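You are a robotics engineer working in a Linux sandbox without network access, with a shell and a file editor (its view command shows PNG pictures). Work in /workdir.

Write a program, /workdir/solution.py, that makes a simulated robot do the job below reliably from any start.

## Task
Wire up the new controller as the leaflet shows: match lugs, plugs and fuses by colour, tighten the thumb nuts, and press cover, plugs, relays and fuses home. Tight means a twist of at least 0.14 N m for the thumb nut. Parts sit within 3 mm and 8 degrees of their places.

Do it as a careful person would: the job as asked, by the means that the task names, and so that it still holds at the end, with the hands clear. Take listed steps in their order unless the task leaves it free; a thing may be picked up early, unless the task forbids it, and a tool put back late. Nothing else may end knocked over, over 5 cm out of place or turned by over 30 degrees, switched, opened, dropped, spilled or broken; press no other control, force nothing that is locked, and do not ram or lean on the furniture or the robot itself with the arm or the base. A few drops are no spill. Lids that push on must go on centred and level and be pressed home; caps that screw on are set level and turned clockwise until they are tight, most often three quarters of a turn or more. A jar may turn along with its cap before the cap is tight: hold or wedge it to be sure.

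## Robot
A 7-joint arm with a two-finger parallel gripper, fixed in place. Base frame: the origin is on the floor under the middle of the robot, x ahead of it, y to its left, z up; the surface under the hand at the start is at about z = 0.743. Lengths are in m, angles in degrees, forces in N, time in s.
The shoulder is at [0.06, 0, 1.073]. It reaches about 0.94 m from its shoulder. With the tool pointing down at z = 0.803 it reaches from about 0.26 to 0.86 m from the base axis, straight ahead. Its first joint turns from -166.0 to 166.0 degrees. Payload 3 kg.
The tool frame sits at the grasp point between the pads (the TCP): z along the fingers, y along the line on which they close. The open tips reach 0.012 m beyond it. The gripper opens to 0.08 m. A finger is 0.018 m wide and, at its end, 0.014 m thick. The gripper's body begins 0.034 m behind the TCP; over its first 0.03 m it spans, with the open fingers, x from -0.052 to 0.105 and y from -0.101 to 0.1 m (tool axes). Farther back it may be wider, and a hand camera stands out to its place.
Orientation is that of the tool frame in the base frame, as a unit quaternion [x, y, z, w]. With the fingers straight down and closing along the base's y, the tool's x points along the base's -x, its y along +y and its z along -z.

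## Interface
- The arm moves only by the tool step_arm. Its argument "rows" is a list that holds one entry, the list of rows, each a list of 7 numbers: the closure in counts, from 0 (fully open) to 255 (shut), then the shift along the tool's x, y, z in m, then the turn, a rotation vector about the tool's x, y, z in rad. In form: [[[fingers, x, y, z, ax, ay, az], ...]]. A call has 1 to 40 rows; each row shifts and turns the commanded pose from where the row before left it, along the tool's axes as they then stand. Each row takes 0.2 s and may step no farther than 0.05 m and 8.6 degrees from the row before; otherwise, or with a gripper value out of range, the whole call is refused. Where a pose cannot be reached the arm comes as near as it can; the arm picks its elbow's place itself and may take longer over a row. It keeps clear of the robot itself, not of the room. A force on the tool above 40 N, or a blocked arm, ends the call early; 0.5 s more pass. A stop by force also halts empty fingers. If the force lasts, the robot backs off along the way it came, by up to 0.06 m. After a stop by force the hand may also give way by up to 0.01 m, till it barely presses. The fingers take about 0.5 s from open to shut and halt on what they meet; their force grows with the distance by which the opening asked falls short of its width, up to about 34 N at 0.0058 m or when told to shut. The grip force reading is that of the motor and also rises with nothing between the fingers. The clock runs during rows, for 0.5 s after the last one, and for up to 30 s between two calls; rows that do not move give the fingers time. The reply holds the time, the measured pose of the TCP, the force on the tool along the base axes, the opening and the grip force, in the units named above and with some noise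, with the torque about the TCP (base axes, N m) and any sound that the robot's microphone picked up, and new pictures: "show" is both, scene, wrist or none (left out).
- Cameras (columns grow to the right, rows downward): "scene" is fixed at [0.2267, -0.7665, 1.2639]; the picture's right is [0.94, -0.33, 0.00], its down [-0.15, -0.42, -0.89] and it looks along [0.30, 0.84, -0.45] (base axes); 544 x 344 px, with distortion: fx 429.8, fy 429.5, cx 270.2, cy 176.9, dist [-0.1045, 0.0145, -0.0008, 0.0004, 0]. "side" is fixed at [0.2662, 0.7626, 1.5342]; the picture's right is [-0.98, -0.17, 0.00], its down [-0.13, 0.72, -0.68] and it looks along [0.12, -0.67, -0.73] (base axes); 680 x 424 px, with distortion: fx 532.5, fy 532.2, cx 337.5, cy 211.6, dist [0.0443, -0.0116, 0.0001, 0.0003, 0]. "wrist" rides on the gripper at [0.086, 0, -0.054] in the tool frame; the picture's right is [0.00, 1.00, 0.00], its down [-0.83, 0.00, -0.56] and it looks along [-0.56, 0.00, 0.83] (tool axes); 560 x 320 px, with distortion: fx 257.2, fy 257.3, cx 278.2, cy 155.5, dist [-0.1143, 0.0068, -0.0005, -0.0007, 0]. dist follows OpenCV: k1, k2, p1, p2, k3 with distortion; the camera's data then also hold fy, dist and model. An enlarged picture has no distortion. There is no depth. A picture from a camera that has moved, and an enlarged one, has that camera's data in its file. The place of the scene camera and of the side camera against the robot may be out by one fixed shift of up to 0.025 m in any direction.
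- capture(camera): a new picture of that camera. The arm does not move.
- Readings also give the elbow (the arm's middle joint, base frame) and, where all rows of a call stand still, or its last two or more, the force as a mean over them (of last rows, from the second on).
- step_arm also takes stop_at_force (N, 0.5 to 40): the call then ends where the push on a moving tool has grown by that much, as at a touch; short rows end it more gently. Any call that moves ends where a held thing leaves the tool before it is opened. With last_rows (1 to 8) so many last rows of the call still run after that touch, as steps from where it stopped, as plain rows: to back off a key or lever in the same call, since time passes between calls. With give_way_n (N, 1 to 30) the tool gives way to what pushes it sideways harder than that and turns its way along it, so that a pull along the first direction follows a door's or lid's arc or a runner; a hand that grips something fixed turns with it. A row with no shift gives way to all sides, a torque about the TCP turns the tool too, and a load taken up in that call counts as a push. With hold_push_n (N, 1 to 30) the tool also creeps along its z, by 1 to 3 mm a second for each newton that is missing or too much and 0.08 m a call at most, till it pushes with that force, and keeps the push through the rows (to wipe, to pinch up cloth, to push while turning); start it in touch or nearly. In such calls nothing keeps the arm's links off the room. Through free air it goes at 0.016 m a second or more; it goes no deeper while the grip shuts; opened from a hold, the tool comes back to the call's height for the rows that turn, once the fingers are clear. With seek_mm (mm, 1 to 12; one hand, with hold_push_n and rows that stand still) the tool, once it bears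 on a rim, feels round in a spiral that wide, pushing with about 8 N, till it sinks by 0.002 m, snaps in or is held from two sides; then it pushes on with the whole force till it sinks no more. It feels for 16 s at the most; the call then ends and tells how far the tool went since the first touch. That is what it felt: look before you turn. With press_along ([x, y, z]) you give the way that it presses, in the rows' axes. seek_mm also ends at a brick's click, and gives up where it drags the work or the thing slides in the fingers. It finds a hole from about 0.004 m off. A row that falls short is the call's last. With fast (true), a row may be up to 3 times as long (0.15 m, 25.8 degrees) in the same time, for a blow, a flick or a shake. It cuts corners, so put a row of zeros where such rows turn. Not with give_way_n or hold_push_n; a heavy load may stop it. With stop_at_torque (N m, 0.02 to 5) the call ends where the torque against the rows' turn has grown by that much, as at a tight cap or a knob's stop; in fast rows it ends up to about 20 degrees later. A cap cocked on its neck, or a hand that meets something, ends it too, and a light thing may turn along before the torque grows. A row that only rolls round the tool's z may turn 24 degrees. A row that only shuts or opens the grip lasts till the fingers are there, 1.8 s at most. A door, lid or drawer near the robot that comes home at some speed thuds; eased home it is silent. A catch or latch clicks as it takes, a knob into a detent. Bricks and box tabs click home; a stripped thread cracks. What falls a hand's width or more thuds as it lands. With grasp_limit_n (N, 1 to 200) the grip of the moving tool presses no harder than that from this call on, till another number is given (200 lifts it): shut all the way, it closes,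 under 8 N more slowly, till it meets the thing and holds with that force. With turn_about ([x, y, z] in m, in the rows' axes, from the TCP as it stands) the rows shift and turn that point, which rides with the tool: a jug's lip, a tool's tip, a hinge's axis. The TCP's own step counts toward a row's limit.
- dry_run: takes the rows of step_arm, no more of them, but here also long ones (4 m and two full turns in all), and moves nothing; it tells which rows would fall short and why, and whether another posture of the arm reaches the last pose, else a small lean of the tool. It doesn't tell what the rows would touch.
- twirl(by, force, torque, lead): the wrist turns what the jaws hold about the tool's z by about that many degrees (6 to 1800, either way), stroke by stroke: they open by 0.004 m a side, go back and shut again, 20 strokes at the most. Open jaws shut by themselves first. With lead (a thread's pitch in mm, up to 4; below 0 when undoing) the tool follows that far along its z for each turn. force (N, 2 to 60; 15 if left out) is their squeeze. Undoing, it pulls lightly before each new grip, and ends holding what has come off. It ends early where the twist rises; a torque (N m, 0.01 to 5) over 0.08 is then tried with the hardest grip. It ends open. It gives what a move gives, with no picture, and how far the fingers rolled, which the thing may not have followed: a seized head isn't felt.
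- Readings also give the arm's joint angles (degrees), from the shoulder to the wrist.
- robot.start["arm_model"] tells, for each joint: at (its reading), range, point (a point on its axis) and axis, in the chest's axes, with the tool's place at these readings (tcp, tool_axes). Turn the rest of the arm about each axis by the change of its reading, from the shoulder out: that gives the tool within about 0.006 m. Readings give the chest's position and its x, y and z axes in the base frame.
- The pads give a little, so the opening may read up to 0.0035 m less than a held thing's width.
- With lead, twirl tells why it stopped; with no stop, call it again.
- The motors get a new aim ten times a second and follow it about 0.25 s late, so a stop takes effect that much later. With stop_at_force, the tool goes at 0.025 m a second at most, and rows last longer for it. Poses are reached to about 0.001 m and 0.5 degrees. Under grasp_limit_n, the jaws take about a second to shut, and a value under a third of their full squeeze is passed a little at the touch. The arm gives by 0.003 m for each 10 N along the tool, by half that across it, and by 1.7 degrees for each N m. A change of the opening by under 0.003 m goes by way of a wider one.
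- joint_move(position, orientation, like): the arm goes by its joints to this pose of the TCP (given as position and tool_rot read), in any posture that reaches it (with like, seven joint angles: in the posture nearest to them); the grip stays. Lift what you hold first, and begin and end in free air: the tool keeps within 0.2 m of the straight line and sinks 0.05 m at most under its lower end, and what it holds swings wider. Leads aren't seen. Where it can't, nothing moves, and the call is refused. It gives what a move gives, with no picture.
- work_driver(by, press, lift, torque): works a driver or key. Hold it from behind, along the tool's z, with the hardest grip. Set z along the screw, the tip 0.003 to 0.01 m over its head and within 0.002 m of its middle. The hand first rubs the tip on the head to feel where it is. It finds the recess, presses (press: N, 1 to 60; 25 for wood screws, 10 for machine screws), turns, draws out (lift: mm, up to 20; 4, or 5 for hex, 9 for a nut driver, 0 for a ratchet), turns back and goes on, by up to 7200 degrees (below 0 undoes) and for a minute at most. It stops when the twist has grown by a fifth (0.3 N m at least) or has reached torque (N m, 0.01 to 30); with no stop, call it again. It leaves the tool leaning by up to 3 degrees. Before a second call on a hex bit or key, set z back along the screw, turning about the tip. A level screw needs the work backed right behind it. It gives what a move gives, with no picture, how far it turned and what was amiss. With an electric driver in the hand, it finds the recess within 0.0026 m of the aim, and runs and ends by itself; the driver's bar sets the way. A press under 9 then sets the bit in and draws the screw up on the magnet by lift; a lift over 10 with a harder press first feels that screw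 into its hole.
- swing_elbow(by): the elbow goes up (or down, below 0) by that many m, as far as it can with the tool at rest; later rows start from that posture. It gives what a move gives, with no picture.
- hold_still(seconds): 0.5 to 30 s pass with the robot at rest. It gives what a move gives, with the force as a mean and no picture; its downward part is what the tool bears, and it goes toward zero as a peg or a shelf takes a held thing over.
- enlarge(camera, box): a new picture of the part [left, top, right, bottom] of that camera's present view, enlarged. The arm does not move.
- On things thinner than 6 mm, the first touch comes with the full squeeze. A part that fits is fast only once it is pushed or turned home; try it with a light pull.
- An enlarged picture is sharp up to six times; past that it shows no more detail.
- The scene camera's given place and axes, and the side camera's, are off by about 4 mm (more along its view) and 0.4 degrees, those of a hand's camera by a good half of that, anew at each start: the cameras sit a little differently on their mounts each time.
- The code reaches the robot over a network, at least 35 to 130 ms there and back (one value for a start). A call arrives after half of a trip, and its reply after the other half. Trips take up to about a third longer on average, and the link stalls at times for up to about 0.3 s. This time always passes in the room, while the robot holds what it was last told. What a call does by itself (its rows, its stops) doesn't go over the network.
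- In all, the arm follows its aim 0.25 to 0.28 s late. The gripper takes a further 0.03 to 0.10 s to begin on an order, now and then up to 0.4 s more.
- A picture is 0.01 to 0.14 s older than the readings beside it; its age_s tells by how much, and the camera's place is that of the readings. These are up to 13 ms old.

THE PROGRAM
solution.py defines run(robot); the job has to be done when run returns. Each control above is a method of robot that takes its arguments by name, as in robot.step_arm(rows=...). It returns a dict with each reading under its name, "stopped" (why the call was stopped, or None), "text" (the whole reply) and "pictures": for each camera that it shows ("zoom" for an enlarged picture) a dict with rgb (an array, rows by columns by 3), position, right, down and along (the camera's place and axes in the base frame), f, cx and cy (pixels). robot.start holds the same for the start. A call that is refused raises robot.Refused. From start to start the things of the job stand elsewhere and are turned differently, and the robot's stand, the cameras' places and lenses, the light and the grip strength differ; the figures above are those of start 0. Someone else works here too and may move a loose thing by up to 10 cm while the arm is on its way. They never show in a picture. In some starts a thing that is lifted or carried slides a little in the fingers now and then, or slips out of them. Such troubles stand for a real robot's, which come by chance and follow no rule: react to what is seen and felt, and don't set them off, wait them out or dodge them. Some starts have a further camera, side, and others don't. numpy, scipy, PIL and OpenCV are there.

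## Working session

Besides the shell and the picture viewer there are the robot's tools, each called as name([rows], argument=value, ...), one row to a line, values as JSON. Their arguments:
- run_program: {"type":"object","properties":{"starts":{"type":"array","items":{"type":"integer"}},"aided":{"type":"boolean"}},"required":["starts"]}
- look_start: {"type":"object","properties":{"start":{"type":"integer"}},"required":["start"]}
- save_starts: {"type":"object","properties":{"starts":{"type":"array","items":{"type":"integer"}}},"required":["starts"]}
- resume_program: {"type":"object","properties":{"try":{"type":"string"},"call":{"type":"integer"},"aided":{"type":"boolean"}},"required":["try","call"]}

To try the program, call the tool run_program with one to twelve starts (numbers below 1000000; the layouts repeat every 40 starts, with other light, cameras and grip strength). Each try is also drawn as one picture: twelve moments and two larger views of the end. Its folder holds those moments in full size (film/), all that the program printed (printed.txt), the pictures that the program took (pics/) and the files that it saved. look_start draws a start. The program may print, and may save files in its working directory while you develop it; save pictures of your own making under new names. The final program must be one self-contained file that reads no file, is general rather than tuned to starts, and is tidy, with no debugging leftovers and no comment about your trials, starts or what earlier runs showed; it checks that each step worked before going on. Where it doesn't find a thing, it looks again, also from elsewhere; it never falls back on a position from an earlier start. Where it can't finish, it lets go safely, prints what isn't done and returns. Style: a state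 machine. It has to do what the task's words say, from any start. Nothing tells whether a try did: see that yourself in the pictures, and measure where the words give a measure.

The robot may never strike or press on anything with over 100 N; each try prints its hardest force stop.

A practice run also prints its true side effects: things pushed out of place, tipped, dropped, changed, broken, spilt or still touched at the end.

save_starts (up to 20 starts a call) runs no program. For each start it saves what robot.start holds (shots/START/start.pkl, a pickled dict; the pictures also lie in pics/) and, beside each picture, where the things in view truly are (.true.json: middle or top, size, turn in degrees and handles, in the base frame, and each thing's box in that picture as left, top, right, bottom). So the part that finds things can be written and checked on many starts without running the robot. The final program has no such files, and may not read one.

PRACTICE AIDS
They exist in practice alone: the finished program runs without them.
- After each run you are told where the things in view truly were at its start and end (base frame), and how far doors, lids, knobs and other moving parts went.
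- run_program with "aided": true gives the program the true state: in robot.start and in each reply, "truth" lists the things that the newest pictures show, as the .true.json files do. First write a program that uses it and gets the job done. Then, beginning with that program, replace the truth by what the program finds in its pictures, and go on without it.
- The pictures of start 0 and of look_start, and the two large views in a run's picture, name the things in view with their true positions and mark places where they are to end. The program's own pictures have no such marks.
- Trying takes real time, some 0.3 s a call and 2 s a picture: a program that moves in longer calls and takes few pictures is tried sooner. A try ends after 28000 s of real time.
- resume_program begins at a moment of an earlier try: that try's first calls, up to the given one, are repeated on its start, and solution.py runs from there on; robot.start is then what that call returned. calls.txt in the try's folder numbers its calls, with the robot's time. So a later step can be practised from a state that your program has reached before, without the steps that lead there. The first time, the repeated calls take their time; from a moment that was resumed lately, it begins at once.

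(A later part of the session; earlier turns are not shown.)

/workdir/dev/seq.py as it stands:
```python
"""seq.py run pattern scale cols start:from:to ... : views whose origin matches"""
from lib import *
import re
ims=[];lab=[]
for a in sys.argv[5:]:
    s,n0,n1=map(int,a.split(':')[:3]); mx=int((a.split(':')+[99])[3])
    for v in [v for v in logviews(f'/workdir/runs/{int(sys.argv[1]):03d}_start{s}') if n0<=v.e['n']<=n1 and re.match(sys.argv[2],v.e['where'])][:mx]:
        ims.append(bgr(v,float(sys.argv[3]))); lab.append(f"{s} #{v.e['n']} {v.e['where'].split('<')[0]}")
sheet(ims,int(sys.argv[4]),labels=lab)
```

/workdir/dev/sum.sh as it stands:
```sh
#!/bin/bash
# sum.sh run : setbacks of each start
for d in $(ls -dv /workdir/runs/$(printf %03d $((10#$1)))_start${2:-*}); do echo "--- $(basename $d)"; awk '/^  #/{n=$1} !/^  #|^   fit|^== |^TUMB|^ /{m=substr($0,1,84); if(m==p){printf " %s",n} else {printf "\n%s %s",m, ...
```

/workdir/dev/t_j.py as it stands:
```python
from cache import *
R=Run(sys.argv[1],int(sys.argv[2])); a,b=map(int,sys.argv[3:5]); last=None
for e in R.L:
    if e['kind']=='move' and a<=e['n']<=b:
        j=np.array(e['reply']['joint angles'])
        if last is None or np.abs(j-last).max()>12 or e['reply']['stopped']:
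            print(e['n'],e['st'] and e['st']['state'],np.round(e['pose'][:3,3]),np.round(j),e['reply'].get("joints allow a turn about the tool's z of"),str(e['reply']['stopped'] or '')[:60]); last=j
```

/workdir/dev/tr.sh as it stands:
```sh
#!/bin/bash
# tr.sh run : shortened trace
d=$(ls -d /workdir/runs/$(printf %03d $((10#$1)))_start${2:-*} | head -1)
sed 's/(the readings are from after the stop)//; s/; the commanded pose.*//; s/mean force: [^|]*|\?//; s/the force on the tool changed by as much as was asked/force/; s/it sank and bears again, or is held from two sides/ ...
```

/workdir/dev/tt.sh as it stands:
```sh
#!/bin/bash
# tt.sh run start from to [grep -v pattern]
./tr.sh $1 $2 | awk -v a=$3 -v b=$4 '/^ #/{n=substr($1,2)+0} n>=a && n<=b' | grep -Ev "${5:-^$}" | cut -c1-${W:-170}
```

```bash
cd /workdir/dev; sed -i 's/s\/stopped in row\/stop\/;/s\/stopped in row\/stop\/; s\/out of reach, approached as far as the arm can: row [0-9]* (\/SHORT \/; s\/ (1 is at the shoulder)\/\/;/' tr.sh; for r in "355 366" "458 464" "700 716" "1180 1186" "1360 1370"; do W=200 ./tt.sh 36 160 $r 'fit |view|grasp'; python t_j.py 36 160 $r; echo; done
```

```text
 #355 t576 travel<look_at_seat p[6. -83.5 111.8] y-0 l10 d[-0.1 0.5 -0.6] F[0.7 0.3 0.1] w28.1/0 
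== search thumb nut on the blue stud (after call 358, cpu 43)
 #359 t580 travel<look_around p[-93.8 196.9 236.6] y-0 l3 d[1.7 -3.1 0.5] F[-0.2 0.4 -0.4] w28.1/0 
== plan thumb nut on the blue stud (after call 361, cpu 44)
 route cost 3.2 w21/30 y173 l0 m15 -> seat y0 l-0 m25 coil None
== approach thumb nut on the blue stud (after call 361, cpu 44)
 #362 t586 travel<approach p[-81.2 102.8 143. ] y114 l1 d[11.9 60.6 72.3] F[0. -0.5 0.6] w29.0/0 SHORT row 16: the arm would meet the robot's body; short by 0.01 m and 7.0 degrees)
 #363 t586 travel<approach p[-81.2 102.9 143. ] y113 l1 d[11.9 60.7 72.3] F[-0.1 -0.5 0.8] w29.0/0 SHORT row 1: the arm would meet the robot's body; short by 0.011 m and 7.0 degrees)
thumb nut on the blue stud: the arm fell short of its goal
== recover thumb nut on the blue stud (after call 363, cpu 44)
 #364 t587 let_go<let_go_safely p[-81.2 102.9 143. ] y113 l1 d[0. 0. 0.] F[-0. 0.2 0.1] w29.0/0 
 #365 t588 let_go<let_go_safely p[-81.3 102.8 172.8] y113 l1 d[-0.2 -0.1 -0.2] F[-0.1 0.5 0.5] w29.0/0 
 #366 t589 let_go_safely<recover p[-81.3 102.9 172.5] y113 l1 d[-0.2 0. -0.5] F[0. 0. -0.1] w29.0/0 
355 check [  6. -84. 112.] [ 25. -10. -44. 174. -40.   6.  21.] [100.0, -90.0] 
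357 review [ 54. -42. 106.] [ 52.   3. -50. 154.   5.  37.  -3.] [160.0, -200.0] 
359 search [-94. 197. 237.] [ 62. -34. -15. 165. -15.  46.  60.] [100.0, -310.0] 
362 approach [-81. 103. 143.] [ 78. -41. -63. 174. -58.  43. -42.] [160.0, 0.0] 

 #458 t754 travel<look_around p[-96. 198.6 234.6] y0 l3 d[-0.6 -1.4 -1.5] F[0.2 -0.3 0.2] w27.0/0 
== plan thumb nut on the green stud (after call 460, cpu 52)
 route cost 3.2 w21/30 y192 l0 m15 -> seat y-0 l-0 m26 coil None
== approach thumb nut on the green stud (after call 460, cpu 52)
 #461 t760 travel<approach p[-83.6 107.7 149.1] y119 l1 d[9.4 65.5 78.5] F[0.6 0.5 0.6] w29.2/0 SHORT row 17: the arm would meet the robot's body; short by 0.01 m and 6.0 degrees)
 #462 t761 travel<approach p[-83.6 107.6 148.7] y120 l1 d[9.4 65.4 78.2] F[0.1 0.5 -0.2] w29.2/0 SHORT row 1: the arm would meet the robot's body; short by 0.011 m and 8.0 degrees)
thumb nut on the green stud: the arm fell short of its goal
== recover thumb nut on the green stud (after call 462, cpu 52)
 #463 t762 let_go<let_go_safely p[-83.6 107.6 148.7] y120 l1 d[0. 0. 0.] F[-0.2 -0.1 0.1] w29.2/0 
 #464 t763 let_go<let_go_safely p[-83.9 107.5 178.5] y120 l1 d[-0.3 -0.1 -0.2] F[-1.5 0.3 -1.1] w29.2/0 
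458 search [-96. 199. 235.] [ 75. -36. -28. 165. -25.  49.  68.] [100.0, -310.0] 
461 approach [-84. 108. 149.] [ 80. -43. -62. 174. -59.  46. -46.] [160.0, 0.0] 

== search thumb nut on the red stud (after call 702, cpu 65)
 #703 t1142 travel<look_around p[-96.2 199.8 235.4] y0 l3 d[-0.8 -0.2 -0.7] F[-0. 0.7 -0.7] w27.6/0 
 #706 t1143 look<identify p[-96.4 199.7 234.8] y0 l3 d[-1. -0.3 -1.3] F[0. 0.2 -0.5] w27.6/0 
== plan thumb nut on the red stud (after call 707, cpu 67)
 route cost 3.5 w21/30 y183 l-0 m15 -> seat y0 l-0 m29 coil None
== approach thumb nut on the red stud (after call 707, cpu 67)
 #708 t1148 travel<approach p[-83.1 106.3 146.5] y117 l1 d[9.9 63.8 75.5] F[0.1 0.9 0.2] w29.5/0 SHORT row 17: the arm would meet the robot's body; short by 0.012 m and 7.0 degrees)
 #709 t1149 travel<approach p[-83.1 106.4 146.6] y117 l1 d[9.9 63.9 75.7] F[0.4 -1.1 -0.1] w29.5/0 SHORT row 1: the arm would meet the robot's body; short by 0.012 m and 8.0 degrees)
thumb nut on the red stud: the arm fell short of its goal
== recover thumb nut on the red stud (after call 709, cpu 67)
 #710 t1150 let_go<let_go_safely p[-83.1 106.4 146.6] y117 l1 d[0. 0. 0.] F[-0.3 -0.1 -0.1] w29.5/0 
 #711 t1151 let_go<let_go_safely p[-82.9 106.1 176.2] y117 l1 d[0.2 -0.3 -0.4] F[0.5 -0.3 -0.4] w29.5/0 
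 #712 t1152 let_go_safely<recover p[-83. 106.1 176. ] y117 l1 d[0.1 -0.3 -0.6] F[0.1 -0.1 0.1] w29.5/0 
 #713 t1154 let_go_safely<recover p[-83. 106.1 176. ] y117 l1 d[0.1 -0.3 -0.6] F[-0.1 0. -0.1] w60.4/0 
== search thumb nut on the red stud (after call 715, cpu 67)
 #716 t1161 travel<look_around p[-94. 44.3 245. ] y0 l12 d[2.4 1.8 -0.2] F[-0.2 0.1 0.1] w60.4/0 
701 review [ 53.  84. 107.] [ 82.  10. -61. 150.  21.  39.   3.] [140.0, -220.0] 
703 search [-96. 200. 235.] [ 75. -36. -28. 165. -25.  49.  68.] [100.0, -310.0] 
708 approach [-83. 106. 147.] [ 79. -43. -63. 174. -59.  45. -45.] [160.0, 0.0] 
714 review [ 55.  84. 107.] [ 130.  -13. -114.  149.  -14.   38.   28.] [100.0, -270.0] 
716 search [-94.  44. 245.] [ 63. -61. -46. 168. -32.  78.  51.] [120.0, -280.0] 

 #1182 t1799 pick_up p[-5.7 320.4 62.9] y-0 l1 d[-0.4 0.6 0.5] F[-0.4 0.2 0.5] w28.6/26 
 #1183 t1806 travel<carry p[-39.3 -156.7 70.5] y-0 l1 d[0. 0. 0.] F[1.1 -0.6 0.7] w28.6/26 stop 29: the arm was blocked (arm near the robot's body)
relay 1: stop 29: the arm was blocked (arm near the robot's body)
== recover relay 1 (after call 1183, cpu 117)
 #1184 t1808 touch<let_go_safely p[-39.6 -156.5 51.6] y-0 l1 d[0. 0. 0.] F[0.4 0.2 -1.2] w28.5/25 stop 6: force
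 #1185 t1809 let_go<let_go_safely p[-39.6 -156.5 51.7] y-0 l1 d[0. 0. 0.1] F[-0.1 0.2 -0. ] w36.8/0 
 #1186 t1812 let_go<let_go_safely p[-39.6 -156.4 81.7] y-0 l1 d[0. 0.1 0.1] F[0.1 -0.3 0.2] w36.8/0 
1180 pick_up [ -5. 320.  33.] [ 42.  25.   6. 139.  -6.  16.  54.] [110.0, -300.0] 
1183 carry [ -39. -157.   71.] [ 59.  -7. -92. 172. -35.  11.   2.] [130.0, 0.0] stopped in row 29: the arm was blocked (arm near the robot's
1184 recover [ -40. -157.   52.] [ 36.   9. -43. 169.  52.   9. -58.] [190.0, -210.0] stopped in row 6: the force on the tool changed by as much a
1186 recover [ -40. -156.   82.] [ 87.  39. -86. 167.  78.  41. -72.] [190.0, -170.0] 

 #1360 t2150 travel<look_at_seat p[-33.4 -269.7 109. ] y0 l10 d[0.5 0.2 2.2] F[0.1 0.2 0. ] w34.9/0 
 #1362 t2151 travel<look_at_seat p[16.9 -268.9 109. ] y0 l10 d[0.7 1. 2.2] F[0. -0.6 0.8] w34.9/0 
 #1364 t2153 travel<look_at_seat p[-34.1 -215.5 117.3] y0 l10 d[-0.2 -0.6 2.2] F[-1.1 -0.3 0.8] w34.9/0 
 #1366 t2154 travel<look_at_seat p[-34.5 -180.4 116.8] y0 l10 d[-0.6 -22.5 1.7] F[-0. 0.3 -0.3] w34.9/0 SHORT row 2: the arm would meet the robot's body; short by 0.022 m and 0.0 degrees)
 #1367 t2155 travel<look_at_seat p[-34.5 -180.3 116.8] y0 l10 d[-0.7 -22.3 1.7] F[-0.4 0.1 0.7] w34.9/0 SHORT row 1: the arm would meet the robot's body; short by 0.022 m and 0.0 degrees)
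relay 1: the arm fell short of its goal
== recover relay 1 (after call 1367, cpu 154)
 #1368 t2156 let_go<let_go_safely p[-34.5 -180.3 116.8] y0 l10 d[0. 0. 0.] F[0.2 -0.1 -0.1] w34.9/0 
 #1369 t2157 let_go<let_go_safely p[-34.4 -178.7 146.6] y0 l10 d[0.1 1.6 -0.2] F[0. 0. -0.1] w34.9/0 
 #1370 t2158 let_go_safely<recover p[-34.4 -178.7 146.5] y0 l10 d[0.1 1.6 -0.3] F[-0.1 0.1 0.1] w34.9/0 
1360 final_check [ -33. -270.  109.] [  5.  -5. -43. 168.  16.   9. -54.] [180.0, -210.0] 
1362 final_check [  17. -269.  109.] [ 13.   2. -42. 160.  34.  12. -62.] [200.0, -150.0] 
1364 final_check [ -34. -216.  117.] [  7. -14. -49. 174. -25.   8. -18.] [140.0, -100.0] 
1366 final_check [ -35. -180.  117.] [ 19. -19. -64. 174. -54.  12.   8.] [110.0, 0.0] 
1369 recover [ -34. -179.  147.] [ 16. -33. -62. 174. -57.  27.  10.] [110.0, 0.0] 
```

```bash
cd /workdir/dev; ./sum.sh 36 158 | cut -c1-150; ./sum.sh 36 177 | cut -c1-150; W=150 ./tt.sh 36 158 128 200 'grasp|let_go' | head -120
```

```text
--- 036_start158
yellow lug: it is not home yet #145
yellow lug: it is nowhere to be seen #395 #643
SKIPPED yellow lug #647
nut black: it is no longer where it was seen #664
nut blue: the fingers meet something beside it #768
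The controller is wired up. #1304
--- 036_start177
yellow lug: it is not home yet #156
yellow lug: it is nowhere to be seen #388 #595
SKIPPED yellow lug #599
The controller is wired up. #1198
 #128 view 33 pose_in_hand<carry at [18. 83. 38.]
 fit pose_in_hand q0.82 at[26.2 83.2 37.6] x[-1. 0.01 0.03] z[0.03 -0. 1. ]
== put_in red lug (after call 128, cpu 21)
 #129 t243 settle<install p[33.9 84.4 36.7] y180 l1 d[-0.5 0.2 -0.9] F[0.3 0.4 0.8] w10.9/35 
 #130 t244 settle<install p[34.2 84. 37.9] y180 l1 d[-0.3 -0.2 0.2] F[0.1 0.1 -0.7] w10.9/35 
 #131 t247 press<seek p[35.6 83.5 26.1] y180 l1 d[0. 0. 0.] F[-0.2 -0.2 2.5] w10.9/35 went: [0.0019, 0.0008, -0.0092] | stop 8: sank
== check red lug (after call 133, cpu 21)
 #134 t255 travel<view_of_stud p[55.2 84.3 107.2] y0 l12 d[0.7 0.3 0.3] F[0.4 0.7 -0.2] w19.2/0 
 #135 view 34 view_of_stud<look_at_seat at [20. 84. 22.]
 fit pose_near_stud q0.84 at[27.1 85.8 20.2] x[-0.99 -0.08 0.08] z[0.06 0.18 0.98]
 #136 t257 travel<view_of_stud p[55.1 84.3 107.1] y0 l12 d[0.5 0.3 0.2] F[-0.1 0.3 0.1] w19.2/0 
 #137 view 35 view_of_stud<look_at_seat at [20. 84. 22.]
 fit pose_near_stud q0.87 at[27.1 85.9 20.2] x[-0.99 -0.08 0.07] z[0.06 0.18 0.98]
 #138 t258 travel<view_of_stud p[54.4 41.6 107.3] y0 l12 d[-0.2 -0.4 0.4] F[0.6 0.4 0.1] w19.2/0 
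 #139 view 36 view_of_stud<look_at_seat at [20. 42. 22.]
 fit pose_near_stud q0.49 at[22.5 56.6 23.9] x[-0.83 -0.56 0.02] z[-0.27 0.42 0.86]
 fit pose_near_stud q0.75 at[13.8 53.2 21.9] x[-0.99 -0.12 0.13] z[0.08 0.32 0.94]
 #140 t263 travel<view_of_stud p[31.5 74.8 106.2] y70 l12 d[-0.3 0.3 -0.7] F[0.8 -0.3 0.1] w19.2/0 
 #141 view 37 view_of_stud<look_at_seat at [20. 42. 22.]
 fit pose_near_stud q0.47 at[26.6 47.1 16.2] x[-0.98 -0.19 0.07] z[0.07 -0.02 1. ]
 fit pose_near_stud q0.79 at[13.7 53.2 20.9] x[-0.99 -0.11 0.1 ] z[0.07 0.26 0.96]
== check yellow lug (after call 141, cpu 26)
 #142 t268 travel<view_of_stud p[54.9 42.2 106.2] y-0 l12 d[0.3 0.2 -0.7] F[-0.3 -0.6 -0.1] w19.2/0 
 #143 view 38 view_of_stud<look_at_seat at [20. 42. 22.]
 fit pose_near_stud q0.52 at[27.3 44.8 19.9] x[-0.99 -0.09 -0.05] z[-0.01 -0.37 0.93]
 fit pose_near_stud q0.68 at[13.8 55. 20.4] x[-0.99 -0.16 0.02] z[0.03 -0.03 1. ]
 #144 t272 travel<view_of_stud p[32. 74.5 106. ] y70 l12 d[0.2 0. -0.9] F[0.9 -0.8 -0.6] w19.2/0 
 #145 view 39 view_of_stud<look_at_seat at [20. 42. 22.]
 fit pose_near_stud q0.50 at[26.6 46. 21.2] x[-0.99 -0.16 -0.04] z[-0.03 -0.04 1. ]
 fit pose_near_stud q0.81 at[13.8 53.7 20.7] x[-0.99 -0.12 0.11] z[0.07 0.26 0.96]
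yellow lug: it is not home yet
== plan yellow lug (after call 145, cpu 30)
 route cost 18.4 w5/19 y10 l14 m49 -> [39. 42. 19.] y0 l0 m47 coil 0.0
== approach yellow lug (after call 145, cpu 30)
 #146 t278 travel<approach p[41.7 57.3 82.2] y10 l14 d[0.9 -0.6 0.7] F[-0.9 -0.1 -0.8] w19.2/0 
 #147 view 40 approach at [6. 54. 21.]
 fit approach q0.54 at[14.5 55.3 20. ] moved[0.7 0.3 -0.4 0.1 0.7 0. ]
 fit approach q0.55 at[13.6 54.7 20. ] moved[-0.8 -0.6 0. -5.9 4.6 0.4]
== plan yellow lug (after call 147, cpu 30)
 route cost 14.9 w11/28 y26 l16 m49 -> [39. 42. 19.] y0 l0 m44 coil 0.0
== approach yellow lug (after call 147, cpu 31)
 #148 t280 travel<approach p[16. 52.7 83.1] y26 l16 d[0.8 -0.8 -0.8] F[-0.3 0.3 0.2] w28.1/0 
 #149 view 41 approach at [6. 53. 21.]
 fit approach q0.63 at[14.2 54.2 20.2] moved[0.5 -0.5 0.2 -3.1 -1.5 -1.9]
 fit approach q0.69 at[13.8 53.5 21.3] moved[-0.3 -0.7 1.1 -9.2 -1.8 0.4]
== plan yellow lug (after call 149, cpu 31)
 route cost 16.0 w11/24 y9 l15 m47 -> [39. 42. 19.] y-0 l-0 m44 coil 0.0
== approach yellow lug (after call 149, cpu 31)
 #150 t282 travel<approach p[14.9 51.6 85.4] y9 l15 d[0.2 -0.3 -0. ] F[-0.4 -0.1 0.6] w24.1/0 
 #151 view 42 approach at [6. 53. 22.]
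 fit approach q0.75 at[13.1 52.9 22.5] moved[-0.7 -0.5 1.2 -1.2 1. 0.1]
 fit approach q0.67 at[13.8 53.4 21.6] moved[0.7 0.4 -0.9 0.6 -1.6 -0.1]
== pick_up yellow lug (after call 151, cpu 31)
 #152 t284 settle<reach_down p[15.8 51.6 47.6] y9 l15 d[1. -0.2 -0.2] F[0.1 0.1 0.4] w24.1/0 
 #153 t284 settle<reach_down p[14.5 52.5 47.5] y9 l15 d[-0.2 0.6 -0.3] F[-0.2 -0.1 -0.5] w24.1/0 
 #154 t286 touch<reach_down p[14.5 52.2 35.5] y9 l15 d[-0.2 0.4 -0.2] F[-0.4 -0.1 -0.7] w24.1/0 
 #158 t291 pick_up p[14.5 51.8 50.8] y9 l15 d[-0.2 -0. 0.1] F[-0.1 -0.1 0. ] w10.8/33 
 #159 t293 travel<carry p[37.6 43.7 56. ] y-0 l0 d[0. -0.1 0.5] F[0.9 0.4 0. ] w10.8/33 
 #160 view 43 pose_in_hand<carry at [31. 42. 42.]
 fit pose_in_hand q0.48 at[24.5 42. 46.3] x[-0.71 0.01 0.7 ] z[0.7 -0. 0.71]
== set_down yellow lug (after call 160, cpu 32)
 #161 t295 settle<set_down p[38. 43. 47.8] y1 l2 d[-0.7 -0.4 0.9] F[-1.1 -0.3 0.6] w10.8/32 
 #162 t296 settle<set_down p[38.7 43.8 47. ] y1 l2 d[0.1 0.5 0.1] F[0.3 0. -0.6] w10.8/33 
 #163 t298 touch<set_down p[38.8 43.3 34.3] y1 l2 d[0. 0. 0.] F[-0.6 -0.1 0.9] w10.8/33 stop 7: force
== search yellow lug (after call 165, cpu 32)
 #166 t302 travel<look_around p[28.4 16. 234.4] y0 l3 d[-0.9 -1.2 -1.7] F[-0.7 -0. -0.5] w18.8/0 
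 #167 view 44 look_around<search at [95. 17. 5.]
 #168 view 45 identify<identify at [11. 104. 36.]
 fit lying_pose q0.31 at[10.2 104.5 35.5] x[0.02 -1. 0.03] z[0. 0.03 1. ]
 fit lying_pose q0.54 at[25.1 83.5 35.5] moved[0.1 0.1 -0. -0.5 0.3 -0.9]
 fit lying_pose q0.31 at[10.2 104.5 35.5] x[0.02 -1. 0.03] z[0. 0.03 1. ]
 #169 t305 travel<views_from_around p[15.4 94.4 122.5] y-66 l5 d[0.4 0.3 0.2] F[-0.4 0.1 0.8] w18.8/0 
 #170 view 46 views_from_around<identify at [11. 104. 36.]
 #171 t309 travel<views_from_around p[18.1 111.5 122.5] y44 l5 d[-0.2 -0.1 0.2] F[-0.1 0.1 0.7] w18.8/0 
 #172 view 47 views_from_around<identify at [11. 104. 36.]
 fit any_pose_in q0.39 at[-1.5 107.4 41.6] x[-1. -0.03 0.07] z[-0.07 0.03 -1. ]
 fit any_pose_in q0.39 at[-1.5 107.4 41.6] x[-1. -0.03 0.07] z[-0.07 0.03 -1. ]
 #173 t314 travel<views_from_around p[-0.1 109.1 121.7] y154 l5 d[-1. 0.3 -0.6] F[0.1 0.1 -0.7] w18.8/0 
 #174 view 48 views_from_around<identify at [11. 104. 36.]
 fit any_pose_in q0.39 at[1.8 109.9 42.4] x[-0.04 0.41 -0.91] z[-0.01 0.91 0.41]
 fit any_pose_in q0.39 at[1.8 109.9 42.4] x[-0.04 0.41 -0.91] z[-0.01 0.91 0.41]
 fit identify q0.39 at[-1.5 107.4 41.6] x[-1. -0.03 0.07] z[-0.07 0.03 -1. ]
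 #175 t322 travel<identify p[28.4 15.1 233.3] y0 l3 d[-0. -0.9 -1.1] F[-0.3 -0.3 0.6] w18.8/0 
 #176 view 49 identify<identify at [25. -20. 18.]
 fit lying_pose q0.28 at[23.9 -19.1 18. ] x[-1. -0.01 0. ] z[0. 0.07 1. ]
 fit lying_pose q0.76 at[-27.8 0.7 17.8] moved[-0.8 0.4 0.3 -0.5 -4.7 -0.2]
 fit lying_pose q0.28 at[23.9 -19.1 18. ] x[-1. -0.01 0. ] z[0. 0.07 1. ]
 #177 t326 travel<views_from_around p[29. -49.6 98.5] y-80 l8 d[-0.8 0.1 -1.7] F[0.1 0.7 0.4] w18.8/0 
 #178 view 50 views_from_around<identify at [25. -20. 18.]
 #179 t330 travel<views_from_around p[34.6 -14.3 103.5] y30 l5 d[0.3 0.4 -1.3] F[0.1 0.1 0.6] w18.8/0 
 #180 view 51 views_from_around<identify at [25. -20. 18.]
 fit any_pose_in q0.31 at[26.1 -21. 12.2] x[-0.92 0.04 0.4 ] z[0.26 0.81 0.52]
 fit any_pose_in q0.00 at[26.1 -21. 12.2] x[-0.92 0.04 0.4 ] z[0.26 0.81 0.52]
 fit identify q0.00 at[24.9 -20. 18. ] x[-1. 0.01 0. ] z[0. 0. 1.]
 #181 t333 travel<identify p[28.2 13.9 234.6] y0 l3 d[-0.1 -2.2 0.2] F[0.5 -0.2 -0.2] w18.8/0 
 #182 view 52 identify<identify at [12. -127. 6.]
 fit lying_pose q0.12 at[11.2 -128.1 5.5] x[1. 0.06 -0.01] z[0.01 -0.01 1. ]
 fit lying_pose q0.16 at[-24.7 -86.3 6.1] moved[0.4 0.5 0. -0. -0.3 -1.8]
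 fit lying_pose q0.12 at[11.2 -128.1 5.5] x[1. 0.06 -0.01] z[0.01 -0.01 1. ]
 #183 view 53 identify<identify at [32. 27. 18.]
 fit lying_pose q0.33 at[31. 27. 18.] x[-0. -1. 0.] z[-0.01 0. 1. ]
 fit lying_pose q0.78 at[20.5 56.1 17.4] moved[-0.1 0.2 -0.3 -4.1 -2.6 -0.5]
 fit lying_pose q0.78 at[20.5 56.1 17.4] x[-0.96 -0.03 -0.29] z[-0.29 -0.06 0.96]
 #184 t337 travel<views_from_around p[23.6 46.7 103.2] y-72 l5 d[-0.3 0.9 -1. ] F[-0.3 0.3 0.4] w18.8/0 
 #185 view 54 views_from_around<identify at [21. 56. 17.]
 #186 t341 travel<views_from_around p[28.6 62.6 103.8] y38 l5 d[-0.5 -0.2 -0.4] F[0.9 -0.5 -0.8] w18.8/0 
 #187 view 55 views_from_around<identify at [21. 56. 17.]
 fit any_pose_in q0.53 at[19.5 57.7 21.6] x[-0.93 -0.02 -0.36] z[0.15 0.89 -0.44]
 fit any_pose_in q0.46 at[19.5 57.7 21.6] x[-0.93 -0.02 -0.36] z[0.15 0.89 -0.44]
 #188 t346 travel<views_from_around p[11.5 62. 102.4] y148 l5 d[0.1 0.3 -1.7] F[0.4 -0.1 0.4] w18.8/0 
 #189 view 56 views_from_around<identify at [21. 56. 17.]
 fit any_pose_in q0.79 at[19.5 54.9 19.2] x[-1. -0.05 -0.02] z[-0.03 0.16 0.99]
 fit any_pose_in q0.38 at[19.5 54.9 19.2] x[-1. -0.05 -0.02] z[-0.03 0.16 0.99]
 fit identify q0.46 at[19.5 57.7 21.6] x[-0.93 -0.02 -0.36] z[0.15 0.89 -0.44]
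 #190 t354 travel<look_around p[84.8 150.8 235.4] y0 l3 d[0.2 0.8 -0.7] F[1. -0.3 -0.6] w18.8/0 
 #191 view 57 look_around<search at [150. 150. 5.]
 #192 view 58 identify<identify at [26. 26. 18.]
 fit lying_pose q0.32 at[26.2 24.3 18. ] x[-0.99 0.12 -0. ] z[-0. 0.01 1. ]
 fit lying_pose q0.39 at[33.8 30.8 17.9] moved[-0.4 -0. 0. -2. 2.2 0.8]
 fit lying_pose q0.32 at[26.2 24.3 18. ] x[-0.99 0.12 -0. ] z[-0. 0.01 1. ]
```

```bash
cd /workdir/dev; python seq.py 36 '.' 0.55 4 158:105:168:16; cat /workdir/src/16_parts.py | head -20; grep -n "barrier\|BARRIER\|STUD" /workdir/src/15_model.py
```

```text
# --------------------------------------------------------------------------- the shapes of the loose parts

def strain_relief(x):
    return Solid(apply(shift(x, 0, 0) @ turn(Y, -90), np.vstack([circle(3.6, 0, 8), circle(2.5, 6, 8)])), traced=False)


# Lug: origin in the middle of the sleeve, x towards the ring.
RING = np.array([27.0, 0.0, 0.0])
SLEEVE = box(25.8, 11.3, 10.8, bevel=1.9)
SHANK = Shape([SLEEVE, box((13, 21), 7.8, 2), strain_relief(-13)], spacing=0.9)
EYELET = Shape([cylinder(7.6, (-0.3, 1.0))], [circle(3.45, 1.0)], spacing=0.9)
LUG = Shape([*SHANK.solids, cylinder(7.6, (-0.3, 1.0), at=RING)], [circle(3.45, 1.0) + RING], spacing=0.9)

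# Plug: origin in the middle of the body, x towards the nose.
PLUG = Shape([box(22, 20, 12.6, bevel=1.0), box((9, 21), 15.3, 8.3, bevel=1.0), strain_relief(-11)], spacing=0.9)

# Thumb nut: origin in the middle of its foot.
NUT = Shape([Solid(np.vstack([circle(9.4, 6.2), circle(10.3, 7.1), circle(10.3, 19.1), circle(9.4, 20)])),
             cylinder(7.0, (0, 6.7))], spacing=0.9)

8:STUDS = {"black": -84.0, "blue": -42.0, "green": 0.0, "yellow": 42.0, "red": 84.0}
15:STUD_TOP = 27.0
27:    + [box((-58, -14), 12, (10, 22), at=(0, y, 0), traced=False) for y in STUDS.values()]
28:    + [cylinder(8, (8, RING_SEAT), at=(0, y, 0), traced=False) for y in STUDS.values()]
29:    + [cylinder(2.5, (8, STUD_TOP), at=(0, y, 0), traced=False) for y in STUDS.values()]
32:    [rectangle(18, 27.9, 12.65) + (29, y, 0) for c, y in STUDS.items() if c != "yellow"]
46:    + [(c, x, y, 1) for c, y in STUDS.items() if c != "black" for x in (-28, 29)]
```

View /tmp/m.png

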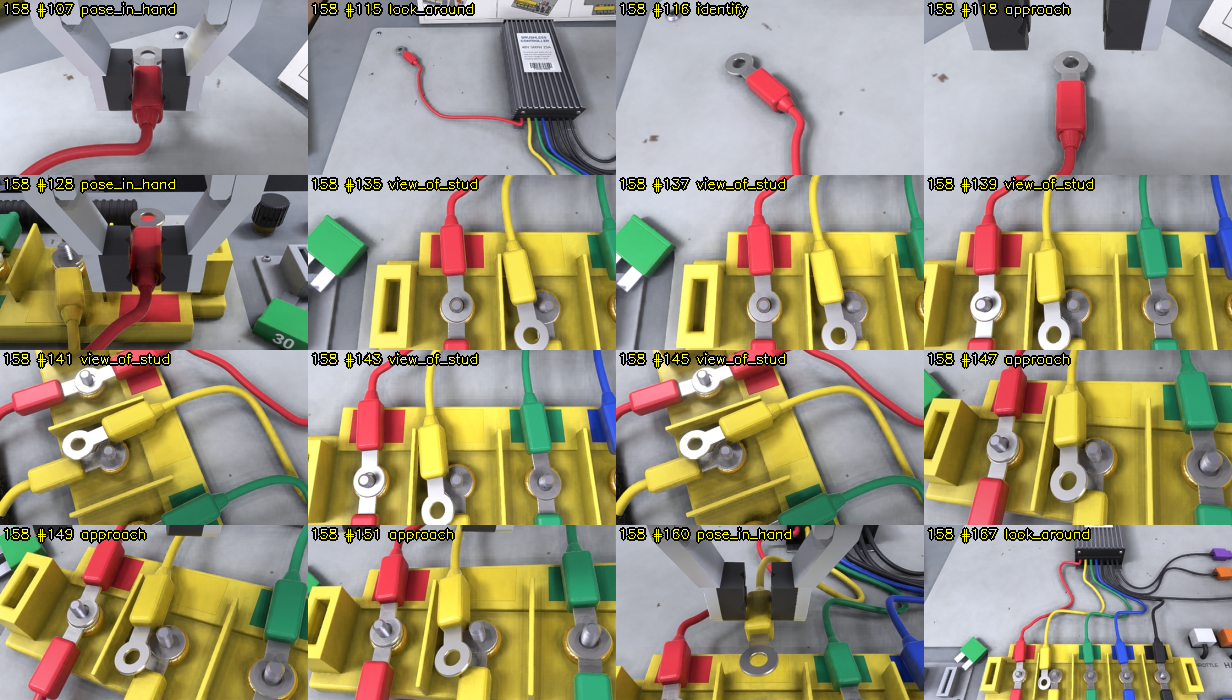

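```bash
cd /workdir/dev; W=150 ./tt.sh 36 177 150 180 'grasp|let_go|view' | head -50; python seq.py 36 '.' 0.55 4 177:118:180:16
```

```text
 fit pose_near_stud q0.39 at[27.2 45.3 19.5] x[-0.99 -0.11 0.02] z[0.04 -0.24 0.97]
 fit pose_near_stud q0.70 at[12.6 53.9 22.1] x[-0.99 -0.08 0.11] z[0.08 0.33 0.94]
 fit pose_near_stud q0.40 at[26.4 46.9 15.5] x[-0.97 -0.2 0.12] z[0.08 0.18 0.98]
 fit pose_near_stud q0.71 at[12.7 54.3 20.9] x[-0.99 -0.08 0.09] z[0.07 0.25 0.97]
== check yellow lug (after call 152, cpu 32)
 fit pose_near_stud q0.40 at[22. 56.6 24.2] x[-0.84 -0.55 -0.06] z[-0.19 0.19 0.96]
 fit pose_near_stud q0.62 at[13. 53.9 21.5] x[-0.99 -0.07 0.11] z[0.08 0.28 0.96]
 fit pose_near_stud q0.37 at[26.3 45.7 19.8] x[-0.98 -0.18 -0.03] z[-0.02 -0.05 1. ]
 fit pose_near_stud q0.70 at[12.7 54.2 20.9] x[-0.99 -0.09 0.11] z[0.09 0.26 0.96]
yellow lug: it is not home yet
== plan yellow lug (after call 156, cpu 37)
 route cost 19.9 w5/14 y186 l9 m28 -> [39. 42. 19.] y180 l15 m32 coil 0.0
== approach yellow lug (after call 156, cpu 37)
 #157 t341 travel<approach p[41.5 57.2 77.1] y186 l9 d[1.9 0.7 -0.3] F[-0.1 0.6 0.1] w14.1/0 
 fit approach q0.58 at[13.3 53.9 21.6] moved[0.4 0. 0.1 -0.1 0.1 1.1]
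 fit approach q0.58 at[12.8 53.9 21.6] moved[-0.5 -0. -0. -2.3 -1. -0.1]
== pick_up yellow lug (after call 158, cpu 37)
 #159 t342 settle<reach_down p[40.9 58. 47. ] y186 l9 d[1.4 1.5 -0.2] F[-1.1 0.5 0. ] w14.1/0 
 #160 t343 settle<reach_down p[39.1 56.1 47.3] y186 l9 d[-0.5 -0.4 0.2] F[-0.1 1.2 -0.6] w14.1/0 
 #161 t345 touch<reach_down p[39.4 55.4 26.9] y186 l9 d[-0.1 -1.1 -0.6] F[-0.8 -0.3 0.6] w14.1/0 
 #165 t349 pick_up p[38.8 55. 44.9] y186 l9 d[-0.7 -1.5 -1.1] F[0.2 -0.4 0.6] w3.7/33 
 #166 t351 travel<carry p[63.1 40.9 48.8] y180 l15 d[-1.8 -1.2 -0.7] F[0.6 0.3 0.8] w3.7/33 
 fit pose_in_hand q0.82 at[45.5 40.9 48. ] x[-0.99 0.01 -0.13] z[-0.13 -0.01 0.99]
== set_down yellow lug (after call 167, cpu 38)
 #168 t353 settle<set_down p[54.8 39.4 31.9] y180 l8 d[-1.8 -2.6 0.3] F[-0.3 0.1 0.1] w3.7/33 
 #169 t354 settle<set_down p[56.2 41.6 31.8] y181 l8 d[-0.4 -0.5 0.1] F[1.4 -0.3 -0.2] w3.7/33 
 #170 t356 touch<set_down p[57.7 42.8 22.8] y181 l8 d[0. 0. 0.] F[0.9 -0.6 2.5] w3.7/33 stop 6: force
== search yellow lug (after call 172, cpu 38)
 #173 t364 travel<look_around p[28.7 19. 235.2] y-0 l3 d[-0.5 1.8 -0.9] F[-0.4 -0.6 0.4] w11.8/0 
 fit lying_pose q0.32 at[23.9 -18.7 18. ] x[-1. -0.01 0.01] z[0.01 0.06 1. ]
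 fit lying_pose q0.64 at[27.2 -36.7 17.4] moved[-0. 0.6 0.1 -3.9 -0.9 0.5]
 fit lying_pose q0.32 at[23.9 -18.7 18. ] x[-1. -0.01 0.01] z[0.01 0.06 1. ]
 fit any_pose_in q0.28 at[26.1 -20.8 13.5] x[-1. -0. 0.02] z[-0.01 -0.75 -0.66]
 fit any_pose_in q0.28 at[26.1 -20.8 13.5] x[-1. -0. 0.02] z[-0.01 -0.75 -0.66]
 fit identify q0.28 at[26.1 -20.8 13.5] x[-1. -0. 0.02] z[-0.01 -0.75 -0.66]
 #180 t375 travel<identify p[28.1 16.2 233.6] y0 l3 d[-0.6 -2.7 -1.6] F[-0.5 0.1 1.2] w11.8/0 
```

View /tmp/m.png

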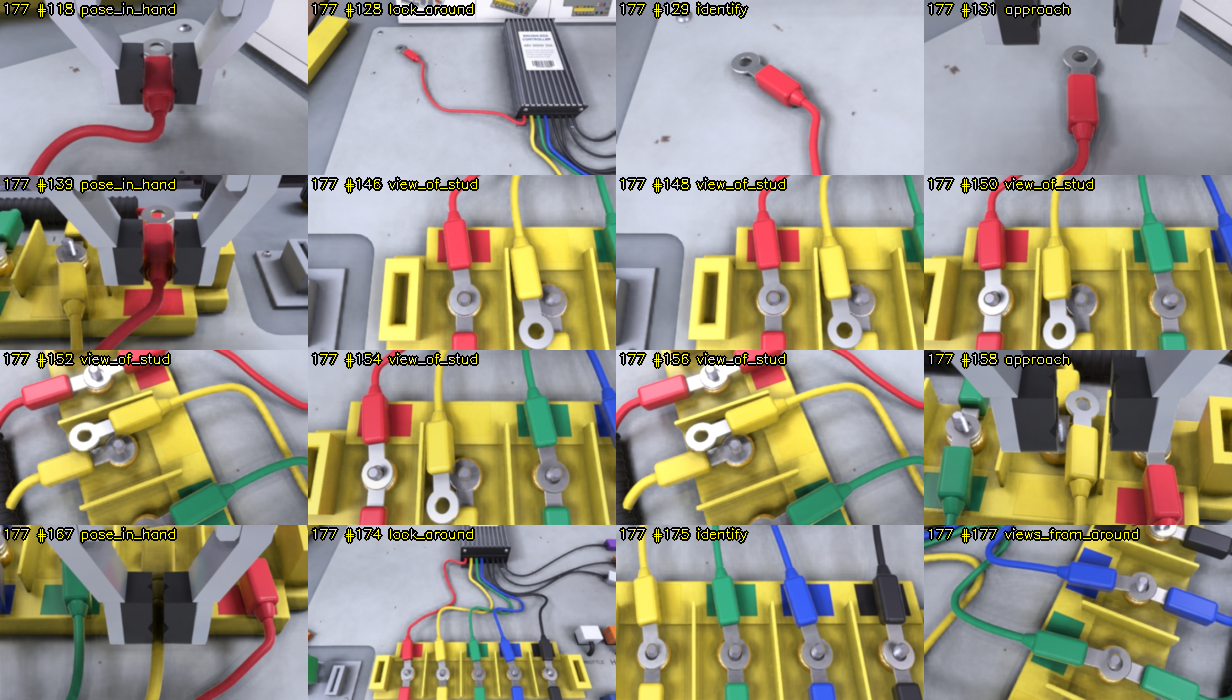

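```bash
cd /workdir/dev; ./sum.sh 36 159 | cut -c1-150;  W=170 ./tt.sh 36 159 590 622 'view|let_go' | head -50; echo; ./sum.sh 36 162 | cut -c1-150;  W=170 ./tt.sh 36 162 714 760 'view|let_go|grasp' | head -50
```

```text
--- 036_start159
relay 1: stopped in row 8: the held thing left the tool; the commanded pose is now t #608
relay 2: it is nowhere to be seen #707 #791
SKIPPED relay 2 #795
The controller is wired up. #874
 #590 t1040 travel<look_at_seat p[74.2 -225.5 99.2] y-0 l10 d[1.3 -1.5 0.4] F[0.7 0. -0.7] w25.3/0 
 fit look_at_seat q0.77 at[68.5 -224.1 15.4] moved[-0.2 -0.1 0. -0.4 0.1 0.4]
== search relay 1 (after call 591, cpu 48)
 #592 t1044 travel<look_around p[-66.9 289.5 237.8] y-0 l3 d[-1.5 -0.5 1.7] F[0.4 0.2 -1. ] w25.3/0 
 fit any_pose_in q0.64 at[-4.8 262.6 27.1] x[1. -0.01 0.02] z[-0.02 0.07 1. ]
 fit any_pose_in q0.64 at[-4.8 262.6 27.1] x[1. -0.01 0.02] z[-0.02 0.07 1. ]
 fit any_pose_in q0.86 at[-5.1 263.1 27. ] x[1. 0.01 -0.02] z[0.02 -0.02 1. ]
 fit any_pose_in q0.86 at[-5.1 263.1 27. ] x[1. 0.01 -0.02] z[0.02 -0.02 1. ]
== plan relay 1 (after call 599, cpu 58)
 route cost 0.9 w28/37 y0 l1 m54 -> seat y0 l-0 m52 coil None
== approach relay 1 (after call 599, cpu 58)
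 #600 t1068 travel<approach p[-6. 262.7 81.1] y1 l1 d[-1. -0.4 -0.8] F[0.1 -0.4 0. ] w37.0/0 
 fit approach q0.76 at[-6.4 263.2 28. ] moved[-1.3 0.1 1.1 -0.2 1.2 -0.1]
 fit approach q0.56 at[-5.8 263.1 27.1] moved[0.6 -0.1 -0.9 -0.4 4.2 0.1]
== pick_up relay 1 (after call 601, cpu 58)
 #602 t1070 settle<reach_down p[-6. 262.5 60.9] y1 l1 d[-0.2 -0.6 -0.3] F[0.5 0.8 -0.3] w37.0/0 
 #603 t1072 touch<reach_down p[-6.2 263.4 31.8] y1 l1 d[-0.4 0.3 -0.2] F[-0.6 0.9 0.8] w37.0/0 
 #604 t1074 grasp<pick_up p[-6.2 263.4 32. ] y1 l1 d[-0.4 0.3 -0. ] F[-0. 0. 0.2] w29.2/9 
 #605 t1075 grasp<pick_up p[-6.2 263.4 32. ] y1 l1 d[-0.4 0.3 -0. ] F[-0. -0.2 0.4] w29.1/16 
 #606 t1077 grasp<pick_up p[-6.2 263.4 32. ] y1 l1 d[-0.4 0.3 -0. ] F[0.2 0.1 -0. ] w28.4/40 
 #607 t1078 pick_up p[-7.2 262.7 62.5] y1 l1 d[-1.4 -0.3 0.4] F[-0.3 -0. -1.1] w28.4/40 
 #608 t1080 travel<carry p[-12.3 173.9 100.3] y0 l1 d[0. 0. 0.] F[0.3 -2. -0.1] w0.0/32 heard: thud, thud | stop 8: the held thing left the tool
relay 1: stop 8: the held thing left the tool
== recover relay 1 (after call 608, cpu 58)
== search relay 1 (after call 612, cpu 58)
 #613 t1086 travel<look_around p[-78.7 176.5 235.3] y0 l3 d[-1. 2.6 -0.8] F[-0.3 -0.4 -0.6] w59.9/0 
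 fit any_pose_in q0.42 at[-6. 263.1 -1.6] x[-0.98 0. -0.18] z[-0.17 0.25 0.95]
 fit any_pose_in q0.00 at[-6. 263.1 -1.6] x[-0.98 0. -0.18] z[-0.17 0.25 0.95]
 fit identify q0.00 at[-16.1 257.1 11.5] x[-1. 0.03 0. ] z[0. 0. 1.]
 fit any_pose_in q0.92 at[-21.2 333. 27.3] x[-0.89 0.45 -0. ] z[-0. -0.01 1. ]
 fit any_pose_in q0.92 at[-21.2 333. 27.3] x[-0.89 0.45 -0. ] z[-0. -0.01 1. ]

--- 036_start162
green lug: the red lug is in the way #66
green lug: the fingers do not hold it as planned #111
cover: stopped in row 22: the held thing left the tool; the commanded pose is now th #725
cover: it is not seen at its seat #733
cover: the fingers do not hold it as planned #748
cover: stopped in row 12: the force on the tool passed its limit at 40 N (the readin #762
cover: it is nowhere to be seen #800
cover: the fingers do not hold it as planned #823 #840
cover: there was no room to grip it #850
cover: it does not go in #883 #897 #931 #944
SKIPPED cover #953
The controller is wired up. #1162
 fit lying_pose q0.90 at[132. 323.2 22.5] x[1. -0.09 0.01] z[-0.01 0.01 1. ]
== plan cover (after call 715, cpu 108)
 route cost 3.8 w44/53 y-5 l-1 m59 -> seat y90 l-0 m27 coil None
== approach cover (after call 715, cpu 108)
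 #716 t1298 travel<approach p[131.3 322.3 80.4] y-5 l0 d[-0.6 -0.9 -0.8] F[0.2 0.6 -0.1] w53.0/0 
 fit approach q0.86 at[131.9 322.7 21.8] moved[-0. -0.5 -0.8 -0.2 0.2 -0.1]
 fit approach q0.88 at[132. 322.8 21.5] moved[0. 0.1 -0.3 -0.6 0.1 0. ]
== pick_up cover (after call 717, cpu 108)
 #718 t1300 settle<reach_down p[131. 323.5 40.3] y-5 l0 d[-1. 0.7 -1.3] F[0.1 -0.1 0.4] w53.0/0 
 #719 t1301 settle<reach_down p[132.5 323.2 41.9] y-5 l0 d[0.5 0.3 0.3] F[-0.6 0.6 0.2] w53.0/0 
 #720 t1302 touch<reach_down p[133.8 322.7 31.6] y-5 l0 d[1.9 -0.2 1.5] F[0.2 -0.5 0.4] w53.0/0 
 #724 t1307 pick_up p[133. 321.7 61.3] y-5 l0 d[1. -1.2 1.2] F[0.1 -0.4 0.4] w43.1/30 
 #725 t1312 travel<carry p[1.4 -0.5 91.5] y90 l0 d[0. 0. 0.] F[-0.7 0.3 1.1] w0.0/22 stop 22: the held thing left the tool
cover: stop 22: the held thing left the tool
== recover cover (after call 725, cpu 108)
== check cover (after call 729, cpu 109)
 #730 t1320 travel<look_at_seat p[6.2 0.3 116.2] y0 l10 d[0.2 0.4 -0.8] F[-0.4 0.1 -0.9] w60.3/0 
 fit look_at_seat q0.18 at[-0. -15. 56.5] moved[-0. -0. -0.1 -0.1 0.5 -0.5]
 #732 t1322 travel<look_at_seat p[6.5 1.5 116.3] y12 l10 d[0.4 0.3 -0.7] F[-0.6 1. -0.4] w60.3/0 
 fit look_at_seat q0.14 at[0. 12. 44.1] moved[0. -0. 0.5 -0.7 -0.1 -0. ]
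cover: it is not seen at its seat
== recover cover (after call 733, cpu 109)
== search cover (after call 737, cpu 109)
 #738 t1328 travel<look_around p[-0.2 0.7 245.2] y0 l12 d[1.8 1.1 0. ] F[1. 0.3 -0.1] w60.3/0 
 fit lying_pose q0.88 at[-16.5 46.3 45.2] x[0.26 0.97 0.03] z[0. -0.03 1. ]
== plan cover (after call 740, cpu 110)
 route cost 2.9 w44/53 y75 l-2 m30 -> seat y90 l0 m27 coil None
== approach cover (after call 740, cpu 110)
 #741 t1332 travel<approach p[-15.1 46.1 102.1] y75 l2 d[1.4 -0.1 -0.3] F[0.2 0.2 -0.2] w53.5/0 
 fit approach q0.61 at[-17. 46.4 44.7] moved[-0.5 0.2 -0.6 -0.5 0.2 0. ]
 fit approach q0.74 at[-16.6 45.8 44.3] moved[0.5 -0.6 -0.4 0.9 0. 0.2]
== pick_up cover (after call 742, cpu 111)
 #743 t1334 settle<reach_down p[-16.5 46.1 65.5] y75 l2 d[0.1 0.3 -1.4] F[0.4 0.1 -0.9] w53.5/0 
 #744 t1334 settle<reach_down p[-16.7 46.4 66.7] y75 l2 d[-0.2 0.6 -0.3] F[1. 0. 0.4] w53.5/0 
 #745 t1336 touch<reach_down p[-16.3 46.1 51.9] y75 l2 d[0.3 0.3 0.4] F[0.8 -0.2 -0.6] w53.5/0 
cover: the fingers do not hold it as planned
== recover cover (after call 748, cpu 111)
== search cover (after call 753, cpu 111)
 #754 t1354 travel<look_around p[-84.3 47.4 231.2] y0 l4 d[-4.1 2. -5. ] F[0.8 -0.4 -0.3] w60.1/0 
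 #755 t1354 travel<look_around p[-79.8 44.4 236.8] y0 l3 d[0.4 -0.9 0.6] F[-0.1 0.6 0.5] w60.1/0 
 #757 t1357 travel<look_around p[143.5 361.5 236.9] y0 l3 d[-1.1 1.5 0.7] F[-0.4 -0.2 0. ] w60.1/0 
 #759 t1360 travel<look_around p[-21.6 35.6 242.8] y70 l10 d[-2.8 1.3 -2.2] F[-0. 0.4 -0.1] w60.1/0 
```

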